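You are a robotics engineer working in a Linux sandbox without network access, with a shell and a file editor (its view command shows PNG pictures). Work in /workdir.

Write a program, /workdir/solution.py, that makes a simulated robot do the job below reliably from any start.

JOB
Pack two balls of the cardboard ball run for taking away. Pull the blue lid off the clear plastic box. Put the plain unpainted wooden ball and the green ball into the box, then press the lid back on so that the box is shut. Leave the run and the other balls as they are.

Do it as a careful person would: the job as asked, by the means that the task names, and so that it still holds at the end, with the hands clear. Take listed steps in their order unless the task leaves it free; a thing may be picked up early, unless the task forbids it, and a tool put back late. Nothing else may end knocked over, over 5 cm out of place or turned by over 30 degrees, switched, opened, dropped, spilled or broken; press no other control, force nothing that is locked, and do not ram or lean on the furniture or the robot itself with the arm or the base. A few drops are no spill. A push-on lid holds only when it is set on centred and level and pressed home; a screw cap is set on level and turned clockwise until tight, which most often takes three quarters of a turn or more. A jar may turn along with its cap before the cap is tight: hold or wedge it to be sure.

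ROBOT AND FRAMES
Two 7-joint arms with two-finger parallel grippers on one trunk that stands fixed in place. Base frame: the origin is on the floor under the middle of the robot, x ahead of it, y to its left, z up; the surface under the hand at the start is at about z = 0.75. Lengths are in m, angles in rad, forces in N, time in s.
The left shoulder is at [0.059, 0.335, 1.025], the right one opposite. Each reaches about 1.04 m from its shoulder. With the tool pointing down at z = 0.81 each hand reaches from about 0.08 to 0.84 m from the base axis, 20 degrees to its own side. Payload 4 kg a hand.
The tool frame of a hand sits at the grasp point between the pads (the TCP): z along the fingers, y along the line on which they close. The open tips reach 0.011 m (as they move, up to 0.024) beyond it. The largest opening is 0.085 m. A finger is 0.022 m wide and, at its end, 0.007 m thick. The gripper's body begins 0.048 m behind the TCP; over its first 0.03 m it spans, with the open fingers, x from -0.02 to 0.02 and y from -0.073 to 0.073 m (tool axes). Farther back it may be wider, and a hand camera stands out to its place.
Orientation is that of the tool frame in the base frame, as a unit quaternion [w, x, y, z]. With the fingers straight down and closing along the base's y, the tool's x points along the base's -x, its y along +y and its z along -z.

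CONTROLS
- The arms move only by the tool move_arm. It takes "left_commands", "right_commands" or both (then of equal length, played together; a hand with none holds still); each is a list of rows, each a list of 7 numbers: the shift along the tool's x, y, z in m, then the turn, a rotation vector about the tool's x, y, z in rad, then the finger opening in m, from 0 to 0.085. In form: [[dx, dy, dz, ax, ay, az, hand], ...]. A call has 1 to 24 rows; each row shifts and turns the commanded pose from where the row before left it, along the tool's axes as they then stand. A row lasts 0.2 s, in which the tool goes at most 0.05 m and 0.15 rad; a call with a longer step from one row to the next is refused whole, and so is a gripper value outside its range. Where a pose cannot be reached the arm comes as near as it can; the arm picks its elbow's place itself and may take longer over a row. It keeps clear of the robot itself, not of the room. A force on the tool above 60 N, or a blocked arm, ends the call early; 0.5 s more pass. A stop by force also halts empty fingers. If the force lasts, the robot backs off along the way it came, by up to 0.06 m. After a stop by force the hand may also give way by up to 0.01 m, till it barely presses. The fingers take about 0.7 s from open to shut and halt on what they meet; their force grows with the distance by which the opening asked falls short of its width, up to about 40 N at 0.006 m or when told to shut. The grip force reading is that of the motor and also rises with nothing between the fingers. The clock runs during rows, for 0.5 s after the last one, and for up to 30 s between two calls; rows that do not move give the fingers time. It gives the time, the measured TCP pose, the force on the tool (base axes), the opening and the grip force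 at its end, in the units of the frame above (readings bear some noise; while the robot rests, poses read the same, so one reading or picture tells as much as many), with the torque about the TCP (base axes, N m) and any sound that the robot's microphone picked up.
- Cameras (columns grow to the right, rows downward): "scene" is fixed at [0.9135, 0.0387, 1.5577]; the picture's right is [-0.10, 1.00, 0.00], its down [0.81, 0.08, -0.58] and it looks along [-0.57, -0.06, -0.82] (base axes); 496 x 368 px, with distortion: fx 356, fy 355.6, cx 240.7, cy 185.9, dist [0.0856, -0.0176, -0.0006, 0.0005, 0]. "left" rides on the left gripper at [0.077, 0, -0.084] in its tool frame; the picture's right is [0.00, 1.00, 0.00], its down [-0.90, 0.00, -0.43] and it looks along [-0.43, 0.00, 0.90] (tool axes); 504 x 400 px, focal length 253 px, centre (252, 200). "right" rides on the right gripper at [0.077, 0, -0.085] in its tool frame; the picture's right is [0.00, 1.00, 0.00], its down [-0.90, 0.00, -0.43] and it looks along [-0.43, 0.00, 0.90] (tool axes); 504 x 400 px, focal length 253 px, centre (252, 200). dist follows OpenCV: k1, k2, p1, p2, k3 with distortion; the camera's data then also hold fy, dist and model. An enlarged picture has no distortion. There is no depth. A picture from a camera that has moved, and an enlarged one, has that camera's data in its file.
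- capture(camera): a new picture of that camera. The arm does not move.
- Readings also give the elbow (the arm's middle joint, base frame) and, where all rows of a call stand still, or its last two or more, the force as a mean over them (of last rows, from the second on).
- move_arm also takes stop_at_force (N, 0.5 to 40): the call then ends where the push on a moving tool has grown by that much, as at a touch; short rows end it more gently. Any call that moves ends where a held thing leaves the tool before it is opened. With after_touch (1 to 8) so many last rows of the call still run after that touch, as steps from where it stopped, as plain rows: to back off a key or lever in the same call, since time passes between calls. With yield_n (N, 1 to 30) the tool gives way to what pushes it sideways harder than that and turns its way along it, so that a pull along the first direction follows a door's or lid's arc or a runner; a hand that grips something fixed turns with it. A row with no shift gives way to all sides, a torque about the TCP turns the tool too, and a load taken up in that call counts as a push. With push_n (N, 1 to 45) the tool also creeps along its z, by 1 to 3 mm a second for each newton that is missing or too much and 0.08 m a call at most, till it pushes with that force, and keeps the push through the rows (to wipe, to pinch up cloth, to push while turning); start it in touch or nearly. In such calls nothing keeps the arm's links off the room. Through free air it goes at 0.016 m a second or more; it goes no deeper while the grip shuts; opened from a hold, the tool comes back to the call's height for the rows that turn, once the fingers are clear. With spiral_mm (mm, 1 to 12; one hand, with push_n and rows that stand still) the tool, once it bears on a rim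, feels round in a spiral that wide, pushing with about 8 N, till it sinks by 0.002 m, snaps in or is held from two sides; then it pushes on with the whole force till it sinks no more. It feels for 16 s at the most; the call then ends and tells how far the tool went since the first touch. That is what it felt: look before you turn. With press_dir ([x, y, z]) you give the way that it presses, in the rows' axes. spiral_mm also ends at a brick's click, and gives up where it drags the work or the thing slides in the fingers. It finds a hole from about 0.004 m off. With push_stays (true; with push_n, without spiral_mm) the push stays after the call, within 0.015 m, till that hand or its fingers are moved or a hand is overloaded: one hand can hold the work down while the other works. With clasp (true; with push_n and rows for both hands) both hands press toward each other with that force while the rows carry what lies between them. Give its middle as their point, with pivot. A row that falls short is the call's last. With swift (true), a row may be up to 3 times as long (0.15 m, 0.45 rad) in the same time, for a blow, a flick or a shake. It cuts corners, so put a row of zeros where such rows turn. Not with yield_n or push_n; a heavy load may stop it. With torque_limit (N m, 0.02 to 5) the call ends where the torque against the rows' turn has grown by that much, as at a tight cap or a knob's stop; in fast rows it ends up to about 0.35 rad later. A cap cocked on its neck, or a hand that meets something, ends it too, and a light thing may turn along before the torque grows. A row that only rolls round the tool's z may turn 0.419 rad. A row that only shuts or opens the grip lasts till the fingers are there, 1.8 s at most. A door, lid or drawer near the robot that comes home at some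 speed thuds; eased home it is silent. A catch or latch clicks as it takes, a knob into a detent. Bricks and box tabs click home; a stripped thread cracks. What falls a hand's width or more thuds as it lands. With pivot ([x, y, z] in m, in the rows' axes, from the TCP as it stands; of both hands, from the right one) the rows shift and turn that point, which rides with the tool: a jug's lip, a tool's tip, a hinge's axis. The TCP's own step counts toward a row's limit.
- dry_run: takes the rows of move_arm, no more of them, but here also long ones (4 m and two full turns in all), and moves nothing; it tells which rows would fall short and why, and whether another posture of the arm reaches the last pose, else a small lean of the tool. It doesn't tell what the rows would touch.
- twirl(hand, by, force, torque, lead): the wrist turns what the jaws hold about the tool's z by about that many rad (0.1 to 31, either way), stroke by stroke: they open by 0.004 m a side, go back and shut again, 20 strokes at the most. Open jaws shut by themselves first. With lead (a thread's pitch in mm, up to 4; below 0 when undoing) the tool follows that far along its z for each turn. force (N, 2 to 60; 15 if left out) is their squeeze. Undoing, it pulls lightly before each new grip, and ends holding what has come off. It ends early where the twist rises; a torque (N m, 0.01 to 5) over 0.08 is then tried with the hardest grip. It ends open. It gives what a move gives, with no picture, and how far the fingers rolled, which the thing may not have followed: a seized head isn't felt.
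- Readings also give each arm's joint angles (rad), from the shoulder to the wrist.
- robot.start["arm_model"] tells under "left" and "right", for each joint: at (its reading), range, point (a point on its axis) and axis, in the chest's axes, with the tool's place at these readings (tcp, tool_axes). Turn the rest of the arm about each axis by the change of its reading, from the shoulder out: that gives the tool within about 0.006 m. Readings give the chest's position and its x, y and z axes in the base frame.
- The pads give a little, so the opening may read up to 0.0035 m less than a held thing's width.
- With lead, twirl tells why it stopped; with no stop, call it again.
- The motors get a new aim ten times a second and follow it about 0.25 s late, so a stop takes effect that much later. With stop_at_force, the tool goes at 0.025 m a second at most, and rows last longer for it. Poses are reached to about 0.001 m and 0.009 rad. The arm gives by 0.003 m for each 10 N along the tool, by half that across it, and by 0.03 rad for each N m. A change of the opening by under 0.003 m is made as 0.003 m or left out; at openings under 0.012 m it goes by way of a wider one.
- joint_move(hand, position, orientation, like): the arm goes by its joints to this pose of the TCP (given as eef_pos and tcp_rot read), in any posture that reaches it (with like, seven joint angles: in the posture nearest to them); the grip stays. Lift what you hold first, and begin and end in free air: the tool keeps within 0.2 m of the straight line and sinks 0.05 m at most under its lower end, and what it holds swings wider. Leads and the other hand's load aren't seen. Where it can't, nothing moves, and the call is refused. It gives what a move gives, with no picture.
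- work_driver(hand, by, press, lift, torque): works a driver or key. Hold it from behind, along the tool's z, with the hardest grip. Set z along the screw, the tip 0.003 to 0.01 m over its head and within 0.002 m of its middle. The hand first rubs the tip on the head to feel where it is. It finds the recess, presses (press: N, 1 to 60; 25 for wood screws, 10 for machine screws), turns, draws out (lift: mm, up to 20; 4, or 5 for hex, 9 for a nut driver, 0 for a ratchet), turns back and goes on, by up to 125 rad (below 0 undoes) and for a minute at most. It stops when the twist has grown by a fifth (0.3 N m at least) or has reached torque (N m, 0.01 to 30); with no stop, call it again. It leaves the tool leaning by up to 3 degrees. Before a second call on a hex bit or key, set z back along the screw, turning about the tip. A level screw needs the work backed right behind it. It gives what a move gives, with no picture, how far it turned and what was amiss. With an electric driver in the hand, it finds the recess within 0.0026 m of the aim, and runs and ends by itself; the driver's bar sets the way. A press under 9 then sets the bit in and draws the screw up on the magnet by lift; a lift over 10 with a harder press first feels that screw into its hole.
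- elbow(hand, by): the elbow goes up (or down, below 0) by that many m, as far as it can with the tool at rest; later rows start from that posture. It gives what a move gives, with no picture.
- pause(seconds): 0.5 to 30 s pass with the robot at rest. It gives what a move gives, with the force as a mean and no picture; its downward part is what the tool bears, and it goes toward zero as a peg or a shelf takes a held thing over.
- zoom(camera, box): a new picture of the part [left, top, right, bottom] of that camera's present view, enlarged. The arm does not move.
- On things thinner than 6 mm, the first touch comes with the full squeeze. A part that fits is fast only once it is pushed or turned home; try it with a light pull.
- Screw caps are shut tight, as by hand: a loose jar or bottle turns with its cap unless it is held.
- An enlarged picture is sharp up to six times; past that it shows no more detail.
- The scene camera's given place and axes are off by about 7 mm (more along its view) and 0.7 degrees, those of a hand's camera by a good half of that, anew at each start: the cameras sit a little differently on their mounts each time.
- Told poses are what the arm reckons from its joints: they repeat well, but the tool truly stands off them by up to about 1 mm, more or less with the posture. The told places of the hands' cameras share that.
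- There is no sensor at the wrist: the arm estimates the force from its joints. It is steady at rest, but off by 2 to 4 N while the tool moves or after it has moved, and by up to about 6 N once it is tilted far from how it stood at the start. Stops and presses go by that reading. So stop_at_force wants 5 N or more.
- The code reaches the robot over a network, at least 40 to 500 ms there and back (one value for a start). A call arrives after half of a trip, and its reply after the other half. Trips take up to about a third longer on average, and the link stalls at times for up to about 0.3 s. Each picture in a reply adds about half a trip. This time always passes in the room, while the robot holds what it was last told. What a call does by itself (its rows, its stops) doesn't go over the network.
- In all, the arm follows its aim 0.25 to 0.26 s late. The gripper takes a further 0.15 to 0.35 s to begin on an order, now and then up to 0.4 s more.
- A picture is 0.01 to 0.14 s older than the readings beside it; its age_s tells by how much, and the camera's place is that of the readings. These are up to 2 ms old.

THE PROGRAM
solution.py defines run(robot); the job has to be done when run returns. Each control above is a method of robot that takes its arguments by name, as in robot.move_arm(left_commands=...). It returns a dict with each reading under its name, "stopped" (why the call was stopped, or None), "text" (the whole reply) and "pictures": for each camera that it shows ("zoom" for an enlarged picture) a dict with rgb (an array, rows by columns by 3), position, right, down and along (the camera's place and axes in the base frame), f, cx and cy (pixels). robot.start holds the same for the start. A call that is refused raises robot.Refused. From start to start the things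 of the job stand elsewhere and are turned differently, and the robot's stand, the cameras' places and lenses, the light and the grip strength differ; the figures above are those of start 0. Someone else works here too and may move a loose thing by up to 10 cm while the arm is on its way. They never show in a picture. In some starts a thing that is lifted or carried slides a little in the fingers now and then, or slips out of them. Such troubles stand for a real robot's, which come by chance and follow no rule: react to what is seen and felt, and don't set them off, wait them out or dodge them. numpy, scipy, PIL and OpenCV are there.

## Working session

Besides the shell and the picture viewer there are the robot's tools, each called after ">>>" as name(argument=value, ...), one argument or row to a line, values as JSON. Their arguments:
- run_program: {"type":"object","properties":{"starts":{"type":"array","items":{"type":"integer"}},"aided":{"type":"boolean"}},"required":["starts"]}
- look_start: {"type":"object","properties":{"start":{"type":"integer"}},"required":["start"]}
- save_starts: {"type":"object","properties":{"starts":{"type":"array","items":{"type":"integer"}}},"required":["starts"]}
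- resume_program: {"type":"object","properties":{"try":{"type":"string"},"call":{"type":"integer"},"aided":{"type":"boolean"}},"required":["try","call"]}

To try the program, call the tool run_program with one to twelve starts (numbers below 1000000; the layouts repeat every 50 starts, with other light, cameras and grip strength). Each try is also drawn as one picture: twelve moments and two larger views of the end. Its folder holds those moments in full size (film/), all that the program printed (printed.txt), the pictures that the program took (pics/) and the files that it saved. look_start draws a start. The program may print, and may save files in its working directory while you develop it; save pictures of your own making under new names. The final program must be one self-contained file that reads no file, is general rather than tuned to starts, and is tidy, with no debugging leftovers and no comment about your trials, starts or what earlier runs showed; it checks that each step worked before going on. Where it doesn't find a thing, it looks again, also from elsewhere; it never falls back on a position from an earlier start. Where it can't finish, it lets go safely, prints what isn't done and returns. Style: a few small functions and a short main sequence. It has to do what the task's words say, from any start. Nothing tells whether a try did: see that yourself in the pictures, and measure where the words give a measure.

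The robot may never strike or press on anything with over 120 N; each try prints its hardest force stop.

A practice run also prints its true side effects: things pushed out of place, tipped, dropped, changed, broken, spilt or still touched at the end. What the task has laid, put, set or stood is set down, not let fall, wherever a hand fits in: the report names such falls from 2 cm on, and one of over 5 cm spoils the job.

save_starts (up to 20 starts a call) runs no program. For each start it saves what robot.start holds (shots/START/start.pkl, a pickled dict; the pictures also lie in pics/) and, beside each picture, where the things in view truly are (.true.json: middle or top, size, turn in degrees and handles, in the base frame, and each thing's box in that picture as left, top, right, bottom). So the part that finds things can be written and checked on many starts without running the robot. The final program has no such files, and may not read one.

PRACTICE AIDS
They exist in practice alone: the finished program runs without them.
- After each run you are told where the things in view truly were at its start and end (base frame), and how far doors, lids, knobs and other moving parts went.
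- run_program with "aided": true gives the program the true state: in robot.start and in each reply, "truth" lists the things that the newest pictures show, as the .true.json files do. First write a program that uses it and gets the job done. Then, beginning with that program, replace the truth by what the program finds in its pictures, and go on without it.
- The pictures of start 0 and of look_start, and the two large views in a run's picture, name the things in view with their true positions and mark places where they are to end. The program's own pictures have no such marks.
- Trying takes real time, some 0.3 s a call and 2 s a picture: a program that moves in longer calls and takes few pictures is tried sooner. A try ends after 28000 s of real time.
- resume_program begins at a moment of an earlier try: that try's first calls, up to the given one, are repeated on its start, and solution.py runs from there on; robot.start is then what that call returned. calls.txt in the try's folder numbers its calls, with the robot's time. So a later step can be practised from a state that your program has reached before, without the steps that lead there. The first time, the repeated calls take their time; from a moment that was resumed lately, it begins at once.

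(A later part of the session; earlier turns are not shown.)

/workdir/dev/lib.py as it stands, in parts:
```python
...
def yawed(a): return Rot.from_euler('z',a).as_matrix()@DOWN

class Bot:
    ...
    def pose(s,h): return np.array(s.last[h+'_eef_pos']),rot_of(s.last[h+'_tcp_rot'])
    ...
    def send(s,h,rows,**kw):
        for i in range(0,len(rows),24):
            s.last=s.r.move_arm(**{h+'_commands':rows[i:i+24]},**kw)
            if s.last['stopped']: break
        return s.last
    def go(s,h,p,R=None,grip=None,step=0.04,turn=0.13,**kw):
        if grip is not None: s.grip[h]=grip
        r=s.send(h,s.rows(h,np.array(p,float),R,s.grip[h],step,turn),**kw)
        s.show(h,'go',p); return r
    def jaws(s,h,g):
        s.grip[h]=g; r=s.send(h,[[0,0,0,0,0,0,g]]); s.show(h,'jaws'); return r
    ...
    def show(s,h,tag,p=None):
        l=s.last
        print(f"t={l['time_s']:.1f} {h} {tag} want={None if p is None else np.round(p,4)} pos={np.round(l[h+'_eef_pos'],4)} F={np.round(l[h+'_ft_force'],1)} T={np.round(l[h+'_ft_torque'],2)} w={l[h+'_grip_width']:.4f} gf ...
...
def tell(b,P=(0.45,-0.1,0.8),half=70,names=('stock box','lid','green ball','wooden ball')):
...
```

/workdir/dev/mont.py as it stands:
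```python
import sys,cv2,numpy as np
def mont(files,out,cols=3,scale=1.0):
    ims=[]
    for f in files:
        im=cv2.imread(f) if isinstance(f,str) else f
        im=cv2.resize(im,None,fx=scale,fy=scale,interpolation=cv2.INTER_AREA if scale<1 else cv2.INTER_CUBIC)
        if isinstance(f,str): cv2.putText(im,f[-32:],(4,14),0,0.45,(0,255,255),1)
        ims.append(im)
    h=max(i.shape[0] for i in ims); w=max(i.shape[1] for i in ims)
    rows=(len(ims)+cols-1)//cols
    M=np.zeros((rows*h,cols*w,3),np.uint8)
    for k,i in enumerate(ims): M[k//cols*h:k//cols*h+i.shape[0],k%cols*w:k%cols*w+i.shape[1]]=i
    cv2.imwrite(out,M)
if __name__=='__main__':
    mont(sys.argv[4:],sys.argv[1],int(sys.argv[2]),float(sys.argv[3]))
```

```bash
cd /workdir; d=$(ls -d runs/* | tail -1); cut -c1-230 $d/printed.txt; python3 dev/mont.py view/a.png 4 0.95 $(ls $d/pics/*.png | grep -v 000_)
```

```text
t=34.7 left go want=[ 0.4086 -0.12    0.856 ] pos=[ 0.4088 -0.1199  0.8564] F=[-1.3  0.3 -0.1] T=[-0.05 -0.2  -0.05] w=0.0120 gf=39.6 stop= []
t=35.4 left down want=None pos=[ 0.4085 -0.12    0.8546] F=[-2.4  1.5 -0.6] T=[-0.09 -0.37 -0.22] w=0.0120 gf=39.7 stop= []
t=36.2 left down want=None pos=[ 0.4086 -0.1202  0.8535] F=[-1.   0.6 -0.8] T=[ 0.06 -0.29 -0.08] w=0.0120 gf=39.8 stop= []
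t=37.0 left down want=None pos=[ 0.4087 -0.1206  0.8517] F=[-1.2 -0.2  1. ] T=[ 0.04 -0.28 -0.16] w=0.0120 gf=39.9 stop= []
t=37.7 left down want=None pos=[ 0.4087 -0.1206  0.8505] F=[-1.8  0.7 -0.1] T=[-0.13 -0.34 -0.12] w=0.0120 gf=39.8 stop= []
t=38.5 left down want=None pos=[ 0.4086 -0.1204  0.8483] F=[-0.9 -0.1  0.3] T=[-0.02 -0.04  0.01] w=0.0120 gf=39.9 stop= []
t=39.2 left down want=None pos=[ 0.4086 -0.1205  0.8476] F=[-0.2 -0.6  1. ] T=[-0.02 -0.01 -0.05] w=0.0120 gf=39.8 stop= []
t=40.0 left down want=None pos=[ 0.4084 -0.1207  0.8471] F=[-0.1  0.4  3.7] T=[ 0.07  0.04 -0.08] w=0.0120 gf=40.1 stop= []
    TRUTH [('stock box', [0.451, -0.099, 0.78], -90.0, 0), ('wooden ball', [0.724, 0.007, 0.778], -90.0, 61), ('green ball', [0.465, 0.065, 0.759], -75.0, 0), ('lid', [0.451, -0.1, 0.819], -90.0, 0)]
t=41.4 left jaws want=None pos=[ 0.4091 -0.1199  0.8457] F=[ 0.9 -0.4 -0.7] T=[-0.07  0.01 -0.04] w=0.0248 gf=0.0 stop= []
t=42.6 left go want=[ 0.4086 -0.12    0.87  ] pos=[ 0.4081 -0.1197  0.8701] F=[-0.3 -1.2 -1. ] T=[ 0.09 -0.15 -0.03] w=0.0248 gf=0.0 stop= []
    TRUTH [('stock box', [0.451, -0.099, 0.78], -90.0, 0), ('wooden ball', [0.724, 0.007, 0.778], -90.0, 61), ('green ball', [0.465, 0.065, 0.759], -75.0, 0), ('lid', [0.451, -0.099, 0.811], -90.0, 0)]
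t=44.0 left go want=[ 0.451 -0.1    0.87 ] pos=[ 0.4278 -0.1105  0.8695] F=[-0.4  2.3 -1.9] T=[-0.53 -0.12 -0.02] w=0.0000 gf=31.9 stop= []
t=44.9 left go want=[ 0.451 -0.1    0.848] pos=[ 0.4324 -0.1056  0.8632] F=[0.6 1.1 0.3] T=[-0.25  0.05 -0.08] w=0.0000 gf=31.9 stop= []
t=45.7 left press want=None pos=[ 0.4326 -0.106   0.8623] F=[-0.1  0.9 -1.3] T=[-0.34  0.07 -0.11] w=0.0000 gf=32.1 stop= []
t=46.4 left press want=None pos=[ 0.4325 -0.1058  0.8612] F=[ 0.2 -0.1 -0.3] T=[-0.21  0.14 -0.04] w=0.0000 gf=32.5 stop= []
t=47.2 left press want=None pos=[ 0.4329 -0.1057  0.8599] F=[-0.5 -0.7  0.7] T=[-0.17 -0.04  0.01] w=0.0000 gf=32.8 stop= []
t=48.0 left press want=None pos=[ 0.4329 -0.106   0.8586] F=[-0.9 -0.7 -0.2] T=[-0.03 -0.14  0.1 ] w=0.0000 gf=32.3 stop= []
t=48.7 left press want=None pos=[ 0.4329 -0.1057  0.8579] F=[-1.  -0.7 -1.7] T=[-0.09 -0.12  0.05] w=0.0000 gf=31.5 stop= []
t=49.5 left press want=None pos=[ 0.4325 -0.1059  0.8566] F=[-0.8 -0.8 -1.3] T=[-0.05 -0.18  0.06] w=0.0000 gf=32.4 stop= []
t=50.2 left press want=None pos=[ 0.4328 -0.1059  0.8557] F=[-1.2  1.3 -1.1] T=[-0.41 -0.24  0.09] w=0.0000 gf=32.6 stop= []
t=51.1 left press want=None pos=[ 0.4328 -0.106   0.8552] F=[-0.8  1.5 -1.5] T=[-0.32 -0.19  0.  ] w=0.0000 gf=32.0 stop= []
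t=51.9 left press want=None pos=[ 0.4331 -0.1056  0.8544] F=[ 0.4 -0.5 -1.3] T=[-0.09 -0.08 -0.02] w=0.0000 gf=32.1 stop= []
t=52.6 left press want=None pos=[ 0.4332 -0.1058  0.853 ] F=[ 0.2  0.7 -1.1] T=[-0.16  0.02 -0.17] w=0.0000 gf=31.9 stop= []
t=53.4 left press want=None pos=[ 0.4329 -0.1057  0.8518] F=[-0.5  0.5  0.2] T=[-0.16 -0.06 -0.03] w=0.0000 gf=31.9 stop= []
t=54.2 left press want=None pos=[ 0.4329 -0.1057  0.8509] F=[-0.3  0.   1.3] T=[-0.2   0.09 -0.06] w=0.0000 gf=32.1 stop= []
t=54.9 left press want=None pos=[ 0.4328 -0.1058  0.8497] F=[0.3 0.1 0.7] T=[-0.26  0.03 -0.07] w=0.0000 gf=32.3 stop= []
t=55.7 left press want=None pos=[ 0.4328 -0.1057  0.8488] F=[1.6 0.3 0.5] T=[-0.2   0.07  0.02] w=0.0000 gf=31.8 stop= []
t=56.4 left press want=None pos=[ 0.4327 -0.1057  0.8489] F=[1.6 0.4 0.5] T=[-0.21  0.09  0.03] w=0.0000 gf=32.5 stop= []
t=57.2 left press want=None pos=[ 0.4327 -0.1059  0.8473] F=[ 1.   0.5 -0.2] T=[-0.15  0.01  0.08] w=0.0000 gf=31.9 stop= []
t=57.9 left press want=None pos=[ 0.4329 -0.1059  0.8462] F=[0.9 0.2 0.1] T=[-0.1   0.08  0.07] w=0.0000 gf=32.3 stop= []
t=58.7 left press want=None pos=[ 0.4328 -0.1058  0.8452] F=[ 0.5 -0.9 -0.4] T=[0.04 0.2  0.09] w=0.0000 gf=31.8 stop= []
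t=59.6 left press want=None pos=[ 0.4327 -0.1059  0.8438] F=[-0.5  0.4 -0.2] T=[-0.15  0.05  0.08] w=0.0000 gf=31.8 stop= []
t=60.4 left press want=None pos=[ 0.4326 -0.1058  0.8433] F=[ 0.1  0.1 -0.5] T=[-0.08  0.08 -0.03] w=0.0000 gf=32.2 stop= []
t=61.1 left press want=None pos=[ 0.4326 -0.1058  0.8419] F=[-0.3  0.3 -0.3] T=[-0.04  0.13 -0.09] w=0.0000 gf=32.7 stop= []
t=61.9 left press want=None pos=[ 0.4327 -0.1059  0.8409] F=[ 1.1  1.5 -1.1] T=[-0.28  0.19 -0.07] w=0.0000 gf=31.8 stop= []
    TRUTH [('stock box', [0.451, -0.099, 0.78], -90.0, 0), ('wooden ball', [0.724, 0.007, 0.778], -90.0, 61), ('green ball', [0.465, 0.065, 0.759], -75.0, 0), ('lid', [0.451, -0.099, 0.811], -90.0, 0)]
t=63.1 left go want=[ 0.451 -0.1    0.9  ] pos=[ 0.4366 -0.1037  0.8573] F=[ 0.9  1.8 -1.4] T=[-0.29  0.22 -0.1 ] w=0.0000 gf=32.2 stop= []
    TRUTH [('stock box', [0.451, -0.099, 0.78], -90.0, 0), ('wooden ball', [0.724, 0.007, 0.778], -90.0, 61), ('green ball', [0.465, 0.065, 0.759], -75.0, 0), ('lid', [0.451, -0.099, 0.811], -90.0, 0)]
```

View /workdir/view/a.png

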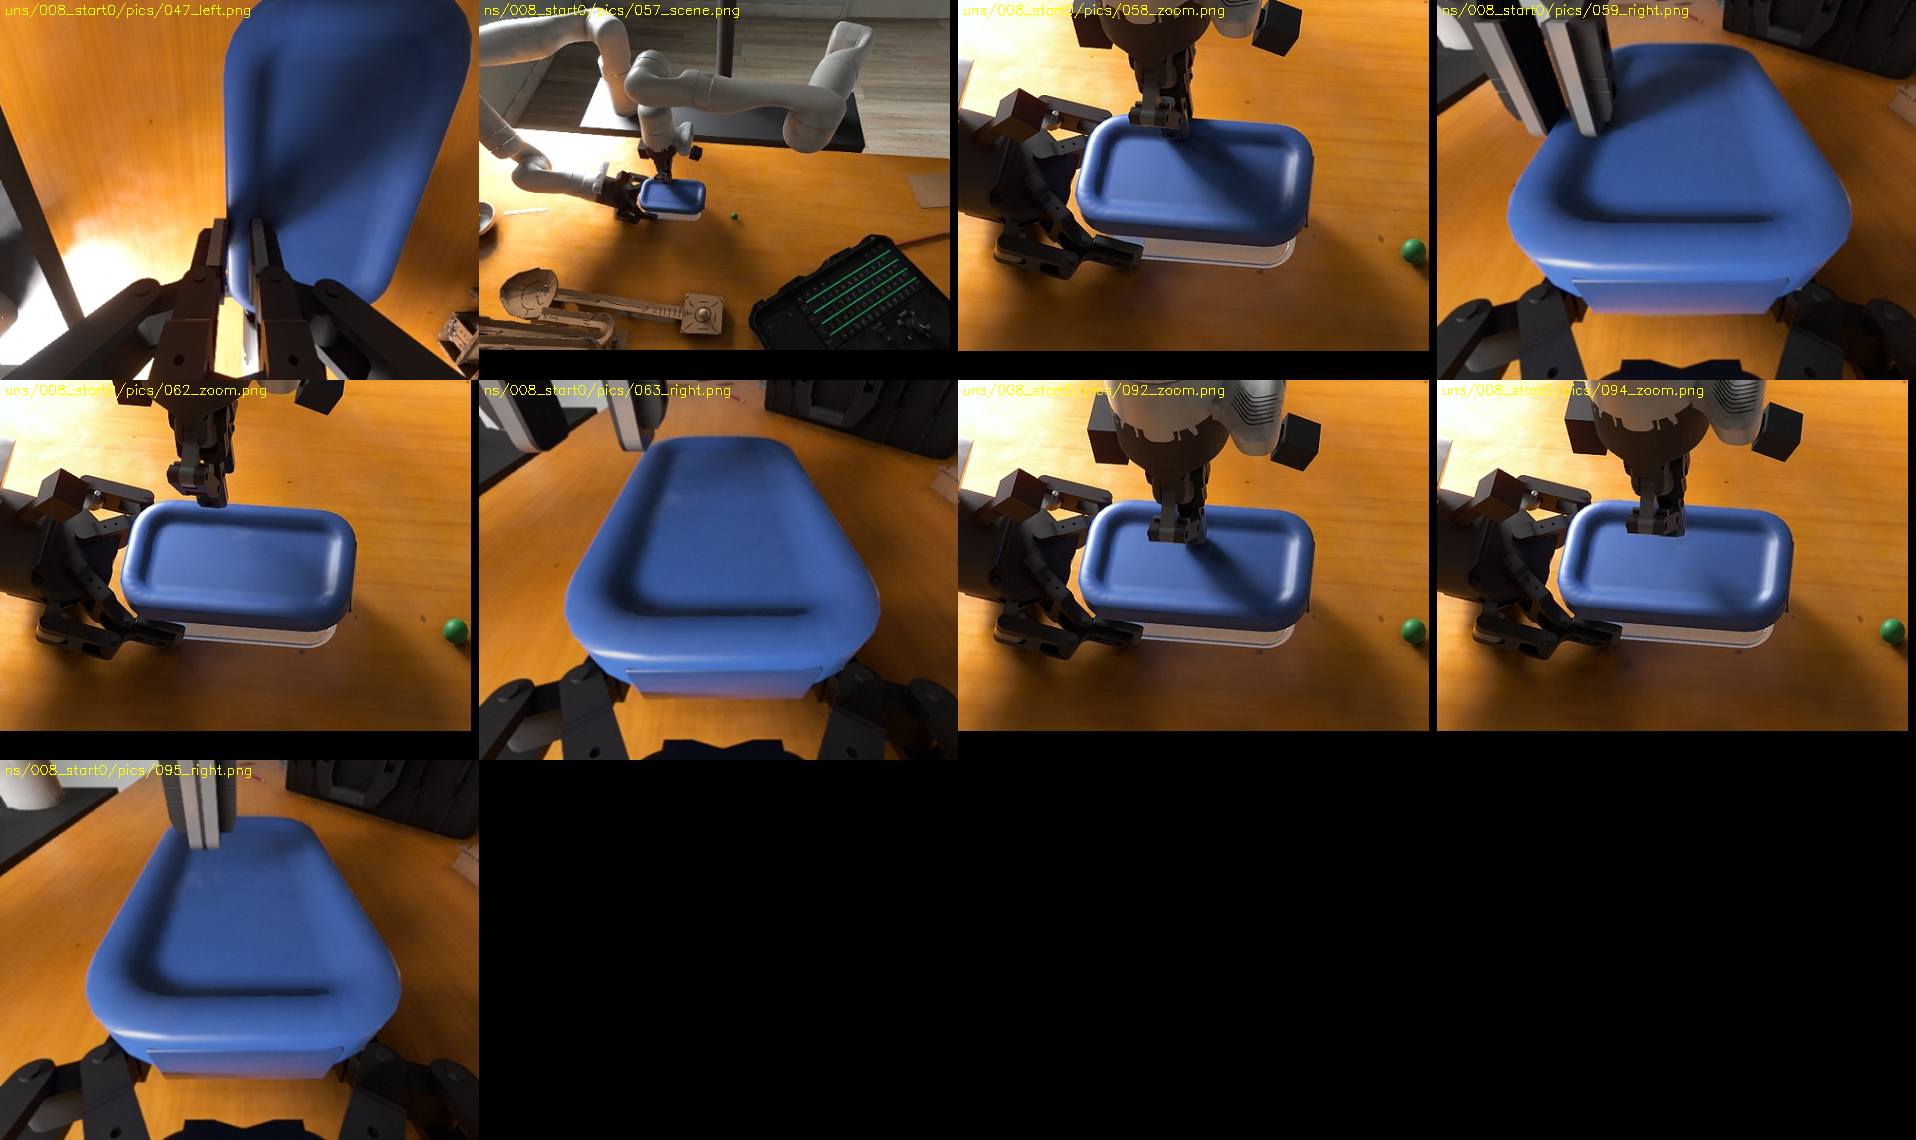

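```bash
cd /workdir; cat > dev/e7.py <<'E'
def run(robot):
    b=Bot(robot); b.grip['right']=0.06
    R=yawed(np.pi/2)
    x,y=0.4083,-0.095
    b.go('left',[x,y,0.95],R,grip=0.03)
    print(b.last['left_joint angles'],b.last['left_elbow'])
    robot.capture(camera='left')
    def pull():
        b.go('left',[x,y,0.85],R,grip=0.028)
        b.go('left',[x,y,0.83],R,step=0.003,stop_at_force=6)
        p,_=b.pose('left')
        b.go('left',[x,y,p[2]+0.0008],R)
        b.jaws('left',0.0)
        b.go('left',[x,y,0.862],R,step=0.003)
        tell(b,names=('lid','stock box'))
    pull()
    robot.capture(camera='left'); robot.capture(camera='right')
    for k,off in enumerate([(0,0),(0.002,0),(0,0.003),(-0.004,0)]):
        print('OFFSET',off)
        b.go('left',[x+off[0],y+off[1],0.853],R,step=0.01)
        b.go('left',[x+off[0],y+off[1],0.835],R,step=0.002,stop_at_force=5)
        tell(b,names=('lid','stock box'))
        b.jaws('left',0.025)
        b.go('left',[x,y,0.862],R,step=0.01)
        tell(b,names=('lid','stock box'))
        b.go('left',[0.451,-0.095,0.862],R,grip=0.0)
        b.go('left',[0.451,-0.095,0.848],R,step=0.01)
        b.go('left',[0.451,-0.095,0.835],R,step=0.002,stop_at_force=5)
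        for j in range(8):
            b.send('left',[[0,0,0.0015,0,0,0,0]]); b.show('left','press')
            if b.last['left_ft_force'][2]>28: break
        b.go('left',[0.451,-0.095,0.862],R,step=0.01)
        tell(b,names=('lid','stock box'))
        b.go('left',[x,y,0.862],R,grip=0.028)
        pull()
E
cat dev/lib.py dev/e7.py > solution.py
```

```text
(no output)
```

>>> resume_program(
  try="006_start0",
  call=12,
  aided=true,
)

```text
start 0: the program ran to its end; ended at 123 s after 115 calls; force stops 0; side effects: stock box is still touched; picture: runs/009_start0/film.png
truly, at the start (base frame, m): stock box middle [0.45, -0.1, 0.78], turned -90.0 degrees; wooden ball middle [0.724, 0.007, 0.778], turned -90.0 degrees; green ball middle [0.465, 0.065, 0.759], turned -75.0 degrees; lid middle [0.45, -0.1, 0.809], turned -90.0 degrees; space key middle [0.625, 0.304, 0.854], slid to -0.0 (shut 0.0, open 0.002); left arrow key middle [0.661, 0.253, 0.854], slid to -0.0 (shut 0.0, open 0.002); alt key middle [0.589, 0.356, 0.854], slid to -0.0 (shut 0.0, open 0.002); up arrow key middle [0.673, 0.236, 0.854], slid to -0.0 (shut 0.0, open 0.002); fn key middle [0.577, 0.373, 0.854], slid to -0.0 (shut 0.0, open 0.002); down arrow key middle [0.685, 0.219, 0.854], slid to -0.0 (shut 0.0, open 0.002); N key middle [0.652, 0.306, 0.854], slid to -0.0 (shut 0.0, open 0.002); B key middle [0.642, 0.319, 0.854], slid to -0.0 (shut 0.0, open 0.002); M key middle [0.661, 0.292, 0.854], slid to -0.0 (shut 0.0, open 0.002); V key middle [0.633, 0.333, 0.854], slid to -0.0 (shut 0.0, open 0.002); ctrl key middle [0.565, 0.39, 0.854], slid to -0.0 (shut 0.0, open 0.002); comma key middle [0.671, 0.278, 0.854], slid to -0.0 (shut 0.0, open 0.002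)
truly, at the end (base frame, m): stock box middle [0.451, -0.098, 0.78], turned -90.0 degrees; wooden ball middle [0.724, 0.007, 0.778], turned -90.0 degrees; green ball middle [0.465, 0.065, 0.759], turned -75.0 degrees; lid middle [0.446, -0.098, 0.816], turned -90.0 degrees; craft stick middle [0.495, -0.5, 0.751], turned -78.0 degrees; cardboard ball run middle [0.807, -0.219, 0.855], turned -90.0 degrees; carrying handle middle [0.627, 0.242, 0.793], turned to 0.0 degrees (shut 0.0, open 90.0); right arrow key middle [0.696, 0.202, 0.854], slid to -0.0 (shut 0.0, open 0.002); down arrow key middle [0.685, 0.219, 0.854], slid to -0.0 (shut 0.0, open 0.002); up arrow key middle [0.673, 0.236, 0.854], slid to -0.0 (shut 0.0, open 0.002); left arrow key middle [0.661, 0.253, 0.854], slid to -0.0 (shut 0.0, open 0.002); right shift key middle [0.708, 0.225, 0.854], slid to -0.0 (shut 0.0, open 0.002); slash key middle [0.69, 0.251, 0.854], slid to -0.0 (shut 0.0, open 0.002)
truly, parts that move: space key slides from 0 (shut) to 2 (open) mm: -0 at the start, -0 to -0 on the way, -0 at the end; left arrow key slides from 0 (shut) to 2 (open) mm: -0 at the start, -0 to -0 on the way, -0 at the end; alt key slides from 0 (shut) to 2 (open) mm: -0 at the start, -0 to -0 on the way, -0 at the end; up arrow key slides from 0 (shut) to 2 (open) mm: -0 at the start, -0 to -0 on the way, -0 at the end; fn key slides from 0 (shut) to 2 (open) mm: -0 at the start, -0 to -0 on the way, -0 at the end; down arrow key slides from 0 (shut) to 2 (open) mm: -0 at the start, -0 to -0 on the way, -0 at the end; N key slides from 0 (shut) to 2 (open) mm: -0 at the start, -0 to -0 on the way, -0 at the end; B key slides from 0 (shut) to 2 (open) mm: -0 at the start, -0 to -0 on the way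, -0 at the end
1 -0.09  0.  ] w=0.0000 gf=32.6 stop= []
t=108.7 left go want=[ 0.451 -0.095  0.835] pos=[ 0.4518 -0.0955  0.8456] F=[0.5 0.5 1.2] T=[-0.12  0.15 -0.12] w=0.0000 gf=32.0 stop=stopped in row 5 (left hand): the force on the tool changed by as much []
t=109.4 left press want=None pos=[ 0.4519 -0.0956  0.8453] F=[0.1 1.  3.1] T=[-0.11  0.17 -0.1 ] w=0.0000 gf=32.2 stop= []
t=110.2 left press want=None pos=[ 0.452  -0.0957  0.8452] F=[-0.3  1.4  4.8] T=[-0.1   0.16 -0.12] w=0.0000 gf=31.7 stop= []
t=111.0 left press want=None pos=[ 0.452  -0.0959  0.8451] F=[0.4 1.8 6.4] T=[-0.1   0.15 -0.13] w=0.0000 gf=32.3 stop= []
t=111.7 left press want=None pos=[ 0.452  -0.0957  0.8447] F=[0.1 1.5 9.1] T=[-0.09  0.14 -0.13] w=0.0000 gf=32.6 stop= []
t=112.5 left press want=None pos=[ 0.452  -0.0958  0.8446] F=[ 0.1  1.7 10.8] T=[-0.07  0.13 -0.12] w=0.0000 gf=32.8 stop= []
t=113.2 left press want=None pos=[ 0.4521 -0.096   0.8445] F=[-0.6  2.4 12.4] T=[-0.06  0.16 -0.14] w=0.0000 gf=29.5 stop= []
t=114.0 left press want=None pos=[ 0.4522 -0.0962  0.8445] F=[-1.5  3.2 15.6] T=[-0.01  0.18 -0.15] w=0.0000 gf=29.8 stop= []
t=114.7 left press want=None pos=[ 0.4521 -0.0964  0.8443] F=[-1.8  3.9 17.3] T=[ 0.    0.18 -0.16] w=0.0000 gf=30.2 stop= []
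t=115.7 left go want=[ 0.451 -0.095  0.862] pos=[ 0.4504 -0.0938  0.8512] F=[ 1.1 -0.8  1.2] T=[-0.05  0.07  0.04] w=0.0000 gf=32.2 stop= []
    TRUTH [('stock box', [0.451, -0.098, 0.78], -90.0, 0), ('lid', [0.445, -0.098, 0.816], -90.0, 10)]
t=116.7 left go want=[ 0.4083 -0.095   0.862 ] pos=[ 0.4086 -0.0947  0.8622] F=[-0.8  2.1 -0.7] T=[-0.46 -0.21 -0.07] w=0.0280 gf=0.0 stop= []
t=117.5 left go want=[ 0.4083 -0.095   0.85  ] pos=[ 0.4075 -0.0953  0.8497] F=[-0.2 -1.7  0. ] T=[ 0.11  0.08 -0.05] w=0.0280 gf=0.1 stop= []
t=119.3 left go want=[ 0.4083 -0.095   0.83  ] pos=[ 0.4083 -0.0956  0.8406] F=[0.3 0.9 1.5] T=[-0.22 -0.05 -0.03] w=0.0280 gf=0.1 stop=stopped in row 6 (left hand): the force on the tool changed by as much []
t=120.1 left go want=[ 0.4083 -0.095   0.8414] pos=[ 0.408  -0.0942  0.8407] F=[0.7 0.9 0.8] T=[-0.42  0.1  -0.2 ] w=0.0280 gf=0.0 stop= []
t=121.2 left jaws want=None pos=[ 0.4079 -0.0946  0.8414] F=[-1.8  0.   1.6] T=[-0.2  -0.08 -0.07] w=0.0000 gf=32.2 stop= []
t=123.2 left go want=[ 0.4083 -0.095   0.862 ] pos=[ 0.4085 -0.0948  0.861 ] F=[-0.8  0.9  0. ] T=[-0.24  0.   -0.06] w=0.0000 gf=31.8 stop= []
    TRUTH [('stock box', [0.451, -0.098, 0.78], -90.0, 0), ('lid', [0.446, -0.098, 0.816], -90.0, 10)]
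```

```bash
cd /workdir; d=$(ls -d runs/* | tail -1); sed -E 's/want=(None|\[[^]]*\]) //; s/T=\[[^]]*\] //; s/stop=stopped in (row [0-9]+)[^[]*/STOP \1/; s/stop= //' $d/printed.txt | grep -E "TRUTH|OFFSET|STOP|press|heard|^\[" | cut -c1-130; python3 dev/mont.py view/a.png 4 0.9 $(ls $d/pics/*.png | grep -v 000_ | head -8)
```

```text
[0.621, 0.703, -0.504, 1.239, 0.333, 1.283, 0.454] [0.2831, 0.1781, 1.3469]
t=19.6 left go pos=[ 0.4089 -0.095   0.8373] F=[-0.7  0.9  1.5] w=0.0272 gf=0.1 STOP row 7[]
t=23.6 left go pos=[ 0.4076 -0.0947  0.8617] F=[ 0.8  0.8 -0.8] w=0.0120 gf=39.8 ['heard: pop']
    TRUTH [('stock box', [0.451, -0.099, 0.78], -90.0, 0), ('lid', [0.45, -0.099, 0.833], -90.0, 0)]
OFFSET (0, 0)
t=27.5 left go pos=[ 0.4089 -0.0949  0.8394] F=[-0.3  0.8  0.8] w=0.0120 gf=40.2 STOP row 10[]
    TRUTH [('stock box', [0.451, -0.099, 0.78], -90.0, 0), ('lid', [0.451, -0.099, 0.811], -90.0, 0)]
    TRUTH [('stock box', [0.451, -0.099, 0.78], -90.0, 0), ('lid', [0.451, -0.099, 0.811], -90.0, 0)]
t=34.2 left go pos=[ 0.4514 -0.0952  0.839 ] F=[-0.2 -0.3  2. ] w=0.0000 gf=29.9 STOP row 7[]
t=34.9 left press pos=[ 0.4515 -0.0953  0.8388] F=[-0.5  0.2  4.5] w=0.0000 gf=30.1 []
t=35.7 left press pos=[ 0.4515 -0.0954  0.8388] F=[-0.9  0.7  6.2] w=0.0000 gf=29.8 []
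t=36.4 left press pos=[ 0.4515 -0.0955  0.8387] F=[-1.4  1.3  7.9] w=0.0000 gf=29.8 []
t=37.2 left press pos=[ 0.4516 -0.0955  0.8385] F=[-1.5  0.5 10.4] w=0.0000 gf=29.8 []
t=38.0 left press pos=[ 0.4516 -0.0955  0.8385] F=[-2.2  1.1 12. ] w=0.0000 gf=30.5 []
t=38.7 left press pos=[ 0.4513 -0.0953  0.8376] F=[-3.1  1.1 14.1] w=0.0000 gf=29.9 ['heard: snap']
t=39.5 left press pos=[ 0.4513 -0.0953  0.8375] F=[-3.7  1.9 16.7] w=0.0000 gf=29.8 []
t=40.2 left press pos=[ 0.4514 -0.0954  0.8375] F=[-4.3  2.6 19.4] w=0.0000 gf=30.1 []
    TRUTH [('stock box', [0.451, -0.099, 0.78], -90.0, 0), ('lid', [0.451, -0.099, 0.809], -90.0, 0)]
t=45.7 left go pos=[ 0.4084 -0.0952  0.8374] F=[-0.4 -0.1  1.3] w=0.0280 gf=0.0 STOP row 7[]
t=50.2 left go pos=[ 0.4086 -0.0954  0.8625] F=[-1.9  1.3 -2. ] w=0.0120 gf=39.5 ['heard: pop']
    TRUTH [('stock box', [0.451, -0.099, 0.78], -90.0, 0), ('lid', [0.451, -0.1, 0.833], -90.0, 1)]
OFFSET (0.002, 0)
t=52.6 left go pos=[ 0.41   -0.0945  0.8481] F=[0.  0.3 0.3] w=0.0120 gf=40.4 STOP row 4[]
    TRUTH [('stock box', [0.451, -0.099, 0.78], -90.0, 0), ('lid', [0.452, -0.099, 0.819], -90.0, 0)]
    TRUTH [('stock box', [0.451, -0.099, 0.78], -90.0, 0), ('lid', [0.451, -0.099, 0.811], -89.0, 0)]
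t=59.0 left go pos=[ 0.4512 -0.0949  0.8391] F=[-1.5  1.1  0.2] w=0.0000 gf=29.8 STOP row 7['heard: snap']
t=59.8 left press pos=[ 0.4512 -0.095   0.839 ] F=[-1.9  1.7  3.1] w=0.0000 gf=29.9 []
t=60.5 left press pos=[ 0.4513 -0.095   0.839 ] F=[-2.   1.9  4.5] w=0.0000 gf=30.3 []
t=61.3 left press pos=[ 0.4513 -0.0951  0.8389] F=[-2.4  2.4  6.1] w=0.0000 gf=30.5 []
t=62.0 left press pos=[ 0.4514 -0.0952  0.8388] F=[-3.4  3.5  9.4] w=0.0000 gf=30.0 []
t=62.8 left press pos=[ 0.4514 -0.0953  0.8388] F=[-3.5  3.9 10.9] w=0.0000 gf=29.8 []
t=63.5 left press pos=[ 0.4515 -0.0954  0.8387] F=[-4.2  4.9 14.1] w=0.0000 gf=29.9 []
t=64.3 left press pos=[ 0.4515 -0.0954  0.8387] F=[-4.2  3.8 15. ] w=0.0000 gf=30.0 []
t=65.1 left press pos=[ 0.4515 -0.0954  0.8386] F=[-5.   4.8 18.3] w=0.0000 gf=29.9 []
    TRUTH [('stock box', [0.451, -0.099, 0.78], -90.0, 0), ('lid', [0.45, -0.098, 0.811], -89.0, 0)]
t=70.6 left go pos=[ 0.4085 -0.0948  0.8387] F=[-1.   1.1  1.5] w=0.0280 gf=0.0 STOP row 7[]
t=74.7 left go pos=[ 0.4083 -0.0954  0.8611] F=[ 0.4  0.8 -3.3] w=0.0120 gf=39.2 ['heard: pop']
    TRUTH [('stock box', [0.451, -0.099, 0.78], -90.0, 0), ('lid', [0.451, -0.099, 0.832], -90.0, 0)]
OFFSET (0, 0.003)
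t=77.2 left go pos=[ 0.4087 -0.0923  0.8485] F=[-0.5 -1.8  1.9] w=0.0120 gf=39.7 STOP row 6[]
    TRUTH [('stock box', [0.451, -0.098, 0.78], -90.0, 0), ('lid', [0.451, -0.097, 0.82], -90.0, 1)]
    TRUTH [('stock box', [0.451, -0.098, 0.78], -90.0, 0), ('lid', [0.45, -0.097, 0.815], -90.0, 4)]
t=84.0 left go pos=[ 0.4505 -0.0949  0.8432] F=[ 1.2 -1.  -0.2] w=0.0000 gf=32.5 STOP row 6[]
t=84.7 left press pos=[ 0.4507 -0.0951  0.8418] F=[ 1.7 -1.3  0.5] w=0.0000 gf=32.7 []
t=85.5 left press pos=[ 0.4506 -0.0954  0.8402] F=[-0.2 -0.5  0. ] w=0.0000 gf=32.2 []
t=86.2 left press pos=[ 0.4507 -0.0955  0.8391] F=[-2.1 -0.1  0.3] w=0.0000 gf=30.0 []
t=87.0 left press pos=[ 0.4508 -0.0956  0.839 ] F=[-2.8  0.6  3.2] w=0.0000 gf=29.7 []
t=87.7 left press pos=[ 0.4509 -0.0956  0.8389] F=[-3.2  1.2  4.9] w=0.0000 gf=29.5 []
t=88.5 left press pos=[ 0.451  -0.0957  0.8388] F=[-3.4  1.6  6.6] w=0.0000 gf=30.1 []
t=89.3 left press pos=[ 0.4511 -0.0959  0.8386] F=[-4.2  2.6  9.7] w=0.0000 gf=30.1 []
t=90.0 left press pos=[ 0.4511 -0.0956  0.8385] F=[-4.1  1.3 11.4] w=0.0000 gf=29.8 []
t=91.2 left go pos=[ 0.4506 -0.0942  0.855 ] F=[ 0.   1.  -0.8] w=0.0000 gf=32.0 ['heard: snap']
    TRUTH [('stock box', [0.451, -0.098, 0.78], -90.0, 0), ('lid', [0.451, -0.098, 0.811], -90.0, 0)]
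t=95.5 left go pos=[ 0.4084 -0.0953  0.8385] F=[-0.6  0.2  1.3] w=0.0280 gf=0.1 STOP row 7[]
t=99.6 left go pos=[ 0.4084 -0.0952  0.8612] F=[ 1.3  1.1 -1.2] w=0.0120 gf=39.3 ['heard: pop']
    TRUTH [('stock box', [0.451, -0.098, 0.78], -90.0, 0), ('lid', [0.451, -0.098, 0.832], -90.0, 0)]
OFFSET (-0.004, 0)
t=102.5 left go pos=[ 0.4045 -0.0947  0.8455] F=[-0.1  0.7 -1.5] w=0.0120 gf=39.5 STOP row 7[]
    TRUTH [('stock box', [0.451, -0.098, 0.78], -90.0, 0), ('lid', [0.447, -0.098, 0.819], -90.0, 2)]
    TRUTH [('stock box', [0.451, -0.098, 0.78], -90.0, 0), ('lid', [0.446, -0.098, 0.816], -90.0, 9)]
t=108.7 left go pos=[ 0.4518 -0.0955  0.8456] F=[0.5 0.5 1.2] w=0.0000 gf=32.0 STOP row 5[]
t=109.4 left press pos=[ 0.4519 -0.0956  0.8453] F=[0.1 1.  3.1] w=0.0000 gf=32.2 []
t=110.2 left press pos=[ 0.452  -0.0957  0.8452] F=[-0.3  1.4  4.8] w=0.0000 gf=31.7 []
t=111.0 left press pos=[ 0.452  -0.0959  0.8451] F=[0.4 1.8 6.4] w=0.0000 gf=32.3 []
t=111.7 left press pos=[ 0.452  -0.0957  0.8447] F=[0.1 1.5 9.1] w=0.0000 gf=32.6 []
t=112.5 left press pos=[ 0.452  -0.0958  0.8446] F=[ 0.1  1.7 10.8] w=0.0000 gf=32.8 []
t=113.2 left press pos=[ 0.4521 -0.096   0.8445] F=[-0.6  2.4 12.4] w=0.0000 gf=29.5 []
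t=114.0 left press pos=[ 0.4522 -0.0962  0.8445] F=[-1.5  3.2 15.6] w=0.0000 gf=29.8 []
t=114.7 left press pos=[ 0.4521 -0.0964  0.8443] F=[-1.8  3.9 17.3] w=0.0000 gf=30.2 []
    TRUTH [('stock box', [0.451, -0.098, 0.78], -90.0, 0), ('lid', [0.445, -0.098, 0.816], -90.0, 10)]
t=119.3 left go pos=[ 0.4083 -0.0956  0.8406] F=[0.3 0.9 1.5] w=0.0280 gf=0.1 STOP row 6[]
    TRUTH [('stock box', [0.451, -0.098, 0.78], -90.0, 0), ('lid', [0.446, -0.098, 0.816], -90.0, 10)]
```

View /workdir/view/a.png

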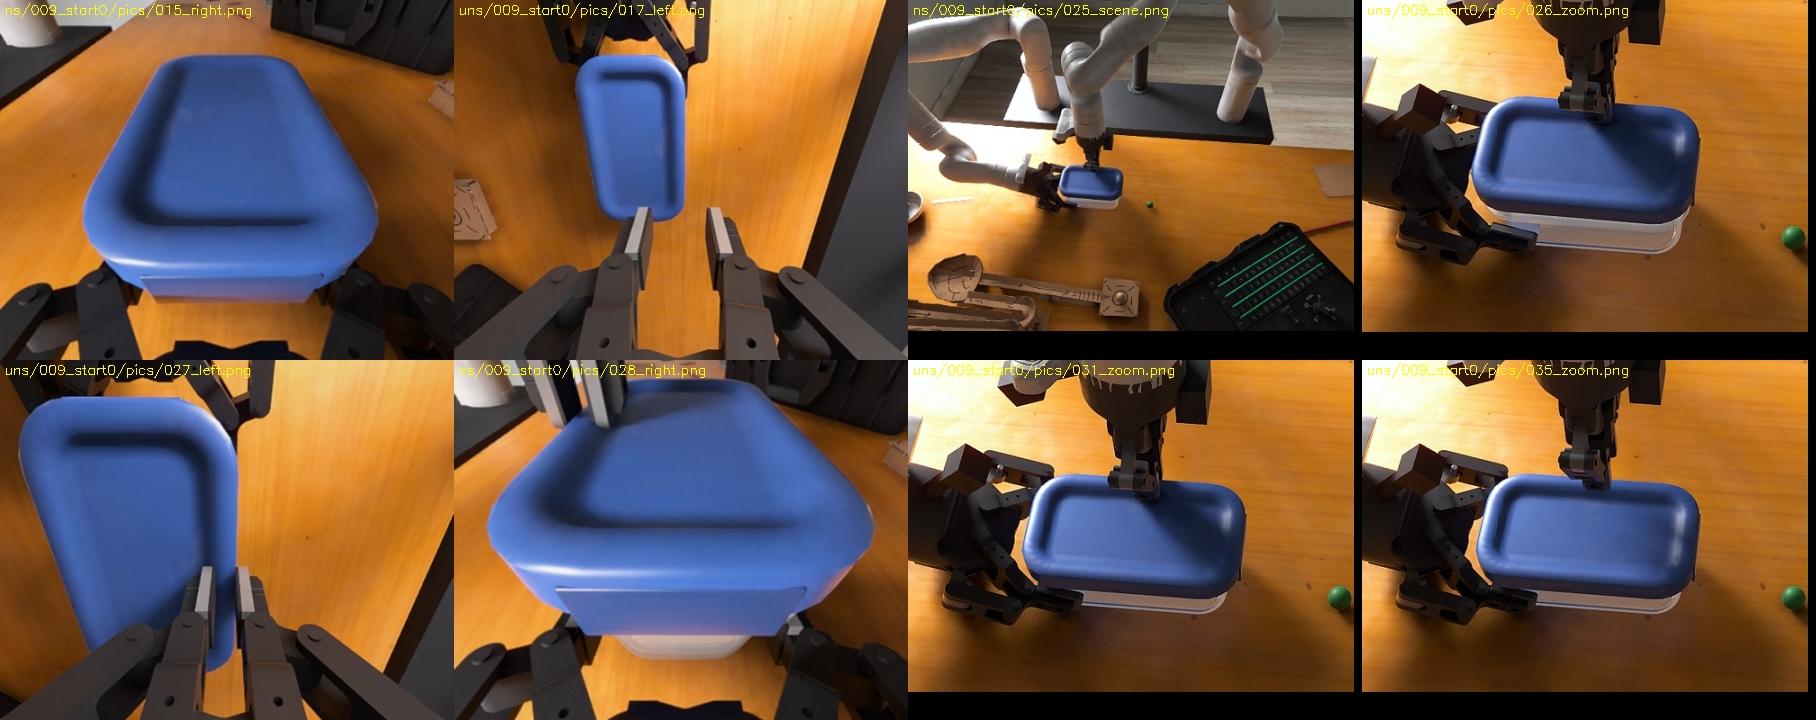

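```bash
cd /workdir; grep -nE " (5[5-9]|6[0-6])\.[0-9] s" runs/009_start0/calls.txt | cut -d: -f2 | tr '\n' ';'; cat > dev/short.sh <<'E'
#!/bin/bash
d=${1:-$(ls -d runs/* | tail -1)}
sed -E 's/want=(None|\[[^]]*\]) //; s/T=\[[^]]*\] //; s/stop=stopped in (row [0-9]+)[^[]*/STOP \1/; s/stop= //' $d/printed.txt | cut -c1-${2:-150}
E
chmod +x dev/short.sh
cat > dev/e8.py <<'E'
def run(robot):
    b=Bot(robot); b.grip['right']=0.06; b.grip['left']=0.0
    R=yawed(np.pi/2)
    for (x,y) in [(0.451,-0.098),(0.451,-0.05),(0.451,-0.11),(0.475,-0.098),(0.427,-0.098),(0.451,-0.098)]:
        print('AT',x,y)
        p,_=b.pose('left')
        b.go('left',[p[0],p[1],0.86],R,step=0.01)
        b.go('left',[x,y,0.852],R,step=0.01)
        b.go('left',[x,y,0.835],R,step=0.002,stop_at_force=5)
        b.send('left',[[0,0,0,0,0,0,0]]*10,push_n=38); b.show('left','press')
        b.send('left',[[0,0,0,0,0,0,0]]*10,push_n=3); b.show('left','press')
    tell(b,names=('lid','stock box'))
E
cat dev/lib.py dev/e8.py > solution.py
```

```text
56 55.8 s move_arm;57 56.8 s move_arm;58 59.0 s move_arm;59 59.8 s move_arm;60 60.5 s move_arm;61 61.3 s move_arm;62 62.0 s move_arm;63 62.8 s move_arm;64 63.5 s move_arm;65 64.3 s move_arm;66 65.1 s move_arm;67 66.2 s move_arm;68 66.3 s zoom;
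```

>>> resume_program(
  try="009_start0",
  call=68,
  aided=true,
)

```text
start 0: the program ran to its end; ended at 127 s after 32 calls; force stops 0; side effects: stock box is still touched; stock box/cap is still touched; picture: runs/010_start0/film.png
truly, at the start (base frame, m): stock box middle [0.45, -0.1, 0.78], turned -90.0 degrees; wooden ball middle [0.724, 0.007, 0.778], turned -90.0 degrees; green ball middle [0.465, 0.065, 0.759], turned -75.0 degrees; lid middle [0.45, -0.1, 0.809], turned -90.0 degrees; space key middle [0.625, 0.304, 0.854], slid to -0.0 (shut 0.0, open 0.002); left arrow key middle [0.661, 0.253, 0.854], slid to -0.0 (shut 0.0, open 0.002); alt key middle [0.589, 0.356, 0.854], slid to -0.0 (shut 0.0, open 0.002); up arrow key middle [0.673, 0.236, 0.854], slid to -0.0 (shut 0.0, open 0.002); fn key middle [0.577, 0.373, 0.854], slid to -0.0 (shut 0.0, open 0.002); down arrow key middle [0.685, 0.219, 0.854], slid to -0.0 (shut 0.0, open 0.002); N key middle [0.652, 0.306, 0.854], slid to -0.0 (shut 0.0, open 0.002); B key middle [0.642, 0.319, 0.854], slid to -0.0 (shut 0.0, open 0.002); M key middle [0.661, 0.292, 0.854], slid to -0.0 (shut 0.0, open 0.002); V key middle [0.633, 0.333, 0.854], slid to -0.0 (shut 0.0, open 0.002); ctrl key middle [0.565, 0.39, 0.854], slid to -0.0 (shut 0.0, open 0.002); comma key middle [0.671, 0.278, 0.854], slid to -0.0 (shut 0.0, open 0.002)
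truly, at the end (base frame, m): stock box middle [0.451, -0.099, 0.78], turned -90.0 degrees; wooden ball middle [0.724, 0.007, 0.778], turned -90.0 degrees; green ball middle [0.465, 0.065, 0.759], turned -75.0 degrees; lid middle [0.451, -0.099, 0.811], turned -89.0 degrees; craft stick middle [0.495, -0.5, 0.751], turned -78.0 degrees; cardboard ball run middle [0.807, -0.219, 0.855], turned -90.0 degrees; carrying handle middle [0.627, 0.242, 0.793], turned to 0.0 degrees (shut 0.0, open 90.0); right arrow key middle [0.696, 0.202, 0.854], slid to -0.0 (shut 0.0, open 0.002); down arrow key middle [0.685, 0.219, 0.854], slid to -0.0 (shut 0.0, open 0.002); up arrow key middle [0.673, 0.236, 0.854], slid to -0.0 (shut 0.0, open 0.002); left arrow key middle [0.661, 0.253, 0.854], slid to -0.0 (shut 0.0, open 0.002); right shift key middle [0.708, 0.225, 0.854], slid to -0.0 (shut 0.0, open 0.002); slash key middle [0.69, 0.251, 0.854], slid to -0.0 (shut 0.0, open 0.002); full stop key middle [0.68, 0.265, 0.854], slid to -0.0 (shut 0.0, open 0.002); enter key middle [0.729, 0.235, 0.854], slid to -0.0 (shut 0.0, open 0.002); comma key middle [0.671, 0.278, 0.854], slid to -0.0 (shut 0.0, open 0.002)
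truly, parts that move: space key slides from 0 (shut) to 2 (open) mm: -0 at the start, -0 to -0 on the way, -0 at the end; left arrow key slides from 0 (shut) to 2 (open) mm: -0 at the start, -0 to -0 on the way, -0 at the end; alt key slides from 0 (shut) to 2 (open) mm: -0 at the start, -0 to -0 on the way, -0 at the end; up arrow key slides from 0 (shut) to 2 (open) mm: -0 at the start, -0 to -0 on the way, -0 at the end; fn key slides from 0 (shut) to 2 (open) mm: -0 at the start, -0 to -0 on the way, -0 at the end; down arrow key slides from 0 (shut) to 2 (open) mm: -0 at the start, -0 to -0 on the way, -0 at the end; N key slides from 0 (shut) to 2 (open) mm: -0 at the start, -0 to -0 on the way, -0 at the end; B key slides from 0 (shut) to 2 (open) mm: -0 at the start, -0 to -0 on the way, -0 at the end
 press want=None pos=[ 0.4511 -0.1103  0.8392] F=[0.1 2.1 3.3] T=[-0.28  0.25 -0.07] w=0.0000 gf=29.7 stop= []
AT 0.475 -0.098
t=97.3 left go want=[ 0.4511 -0.1103  0.86  ] pos=[ 0.4504 -0.1096  0.8587] F=[ 0.2  1.6 -0.3] T=[-0.41  0.05  0.01] w=0.0000 gf=32.2 stop= []
t=98.5 left go want=[ 0.475 -0.098  0.852] pos=[ 0.4753 -0.0978  0.8521] F=[-1.5 -0.2 -0.5] T=[-0.04 -0.19 -0.13] w=0.0000 gf=32.1 stop= []
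t=101.0 left go want=[ 0.475 -0.098  0.835] pos=[ 0.4749 -0.0978  0.8388] F=[-0.1 -0.6 -0.1] T=[-0.01 -0.12 -0.04] w=0.0000 gf=30.0 stop=stopped in row 9 (left hand): the force on the tool changed by as much []
t=103.5 left press want=None pos=[ 0.4759 -0.0992  0.8381] F=[-8.8  9.2 37.3] T=[ 0.28  0.1  -0.1 ] w=0.0000 gf=29.4 stop= []
t=106.1 left press want=None pos=[ 0.4753 -0.0986  0.8388] F=[-1.2  0.3  4. ] T=[-0.07  0.07  0.  ] w=0.0000 gf=29.7 stop= []
AT 0.427 -0.098
t=107.2 left go want=[ 0.4753 -0.0986  0.86  ] pos=[ 0.4751 -0.0981  0.859 ] F=[ 0.1  0.7 -1.5] T=[-0.17 -0.1  -0.08] w=0.0000 gf=32.2 stop= []
t=108.8 left go want=[ 0.427 -0.098  0.852] pos=[ 0.4276 -0.0982  0.8523] F=[ 1.  -0.4 -0.9] T=[ 0.11  0.09 -0.01] w=0.0000 gf=32.2 stop= []
t=111.1 left go want=[ 0.427 -0.098  0.835] pos=[ 0.4269 -0.0986  0.839 ] F=[-1.2  0.5  1.1] T=[-0.15 -0.26 -0.05] w=0.0000 gf=29.8 stop=stopped in row 9 (left hand): the force on the tool changed by as much []
t=113.7 left press want=None pos=[ 0.4272 -0.0991  0.8379] F=[-8.2 10.7 37.8] T=[-0.06 -0.07 -0.13] w=0.0000 gf=30.5 stop= []
t=116.2 left press want=None pos=[ 0.4267 -0.0983  0.8388] F=[-1.6  2.9  3.9] T=[-0.43 -0.07  0.01] w=0.0000 gf=29.6 stop= []
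AT 0.451 -0.098
t=117.4 left go want=[ 0.4267 -0.0983  0.86  ] pos=[ 0.427  -0.098   0.8591] F=[-0.5  1.  -0.4] T=[-0.25 -0.07 -0.29] w=0.0000 gf=32.5 stop= []
t=118.7 left go want=[ 0.451 -0.098  0.852] pos=[ 0.4512 -0.0977  0.851 ] F=[-0.4  1.  -1.1] T=[-0.25 -0.1  -0.03] w=0.0000 gf=32.5 stop= []
t=121.3 left go want=[ 0.451 -0.098  0.835] pos=[ 0.451  -0.0977  0.8388] F=[0.2 1.1 0.3] T=[-0.19  0.01 -0.13] w=0.0000 gf=29.9 stop=stopped in row 9 (left hand): the force on the tool changed by as much []
t=123.8 left press want=None pos=[ 0.4513 -0.0988  0.8385] F=[-5.8 10.9 37. ] T=[-0.1   0.29 -0.08] w=0.0000 gf=29.8 stop= []
t=126.4 left press want=None pos=[ 0.4506 -0.0982  0.8389] F=[-0.8  1.4  3.5] T=[-0.3  -0.12  0.03] w=0.0000 gf=30.3 stop= []
    TRUTH [('stock box', [0.451, -0.099, 0.78], -90.0, 0), ('lid', [0.451, -0.099, 0.811], -89.0, 0)]
```

```bash
cd /workdir; dev/short.sh | grep -E "TRUTH|AT|STOP|press|heard"
```

```text
AT 0.451 -0.098
t=72.8 left press pos=[ 0.4524 -0.0988  0.8382] F=[-9.4  9.3 37.5] w=0.0000 gf=29.7 []
t=75.3 left press pos=[ 0.4521 -0.0986  0.8389] F=[-1.3  0.4  3.1] w=0.0000 gf=30.3 []
AT 0.451 -0.05
t=80.5 left go pos=[ 0.4516 -0.0508  0.8388] F=[-0.6  0.2  0.6] w=0.0000 gf=29.5 STOP row 9[]
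t=83.1 left press pos=[ 0.4523 -0.0514  0.8381] F=[-8.4  9.1 39.3] w=0.0000 gf=29.5 []
t=85.7 left press pos=[ 0.4518 -0.0511  0.839 ] F=[0.5 0.5 2.7] w=0.0000 gf=30.3 []
AT 0.451 -0.11
t=91.0 left go pos=[ 0.4508 -0.1097  0.839 ] F=[1.2 1.9 0.9] w=0.0000 gf=30.1 STOP row 8[]
t=93.6 left press pos=[ 0.4513 -0.1105  0.8382] F=[-6.6 11.3 37.5] w=0.0000 gf=30.3 []
t=96.1 left press pos=[ 0.4511 -0.1103  0.8392] F=[0.1 2.1 3.3] w=0.0000 gf=29.7 []
AT 0.475 -0.098
t=101.0 left go pos=[ 0.4749 -0.0978  0.8388] F=[-0.1 -0.6 -0.1] w=0.0000 gf=30.0 STOP row 9[]
t=103.5 left press pos=[ 0.4759 -0.0992  0.8381] F=[-8.8  9.2 37.3] w=0.0000 gf=29.4 []
t=106.1 left press pos=[ 0.4753 -0.0986  0.8388] F=[-1.2  0.3  4. ] w=0.0000 gf=29.7 []
AT 0.427 -0.098
t=111.1 left go pos=[ 0.4269 -0.0986  0.839 ] F=[-1.2  0.5  1.1] w=0.0000 gf=29.8 STOP row 9[]
t=113.7 left press pos=[ 0.4272 -0.0991  0.8379] F=[-8.2 10.7 37.8] w=0.0000 gf=30.5 []
t=116.2 left press pos=[ 0.4267 -0.0983  0.8388] F=[-1.6  2.9  3.9] w=0.0000 gf=29.6 []
AT 0.451 -0.098
t=121.3 left go pos=[ 0.451  -0.0977  0.8388] F=[0.2 1.1 0.3] w=0.0000 gf=29.9 STOP row 9[]
t=123.8 left press pos=[ 0.4513 -0.0988  0.8385] F=[-5.8 10.9 37. ] w=0.0000 gf=29.8 []
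t=126.4 left press pos=[ 0.4506 -0.0982  0.8389] F=[-0.8  1.4  3.5] w=0.0000 gf=30.3 []
    TRUTH [('stock box', [0.451, -0.099, 0.78], -90.0, 0), ('lid', [0.451, -0.099, 0.811], -89.0, 0)]
```

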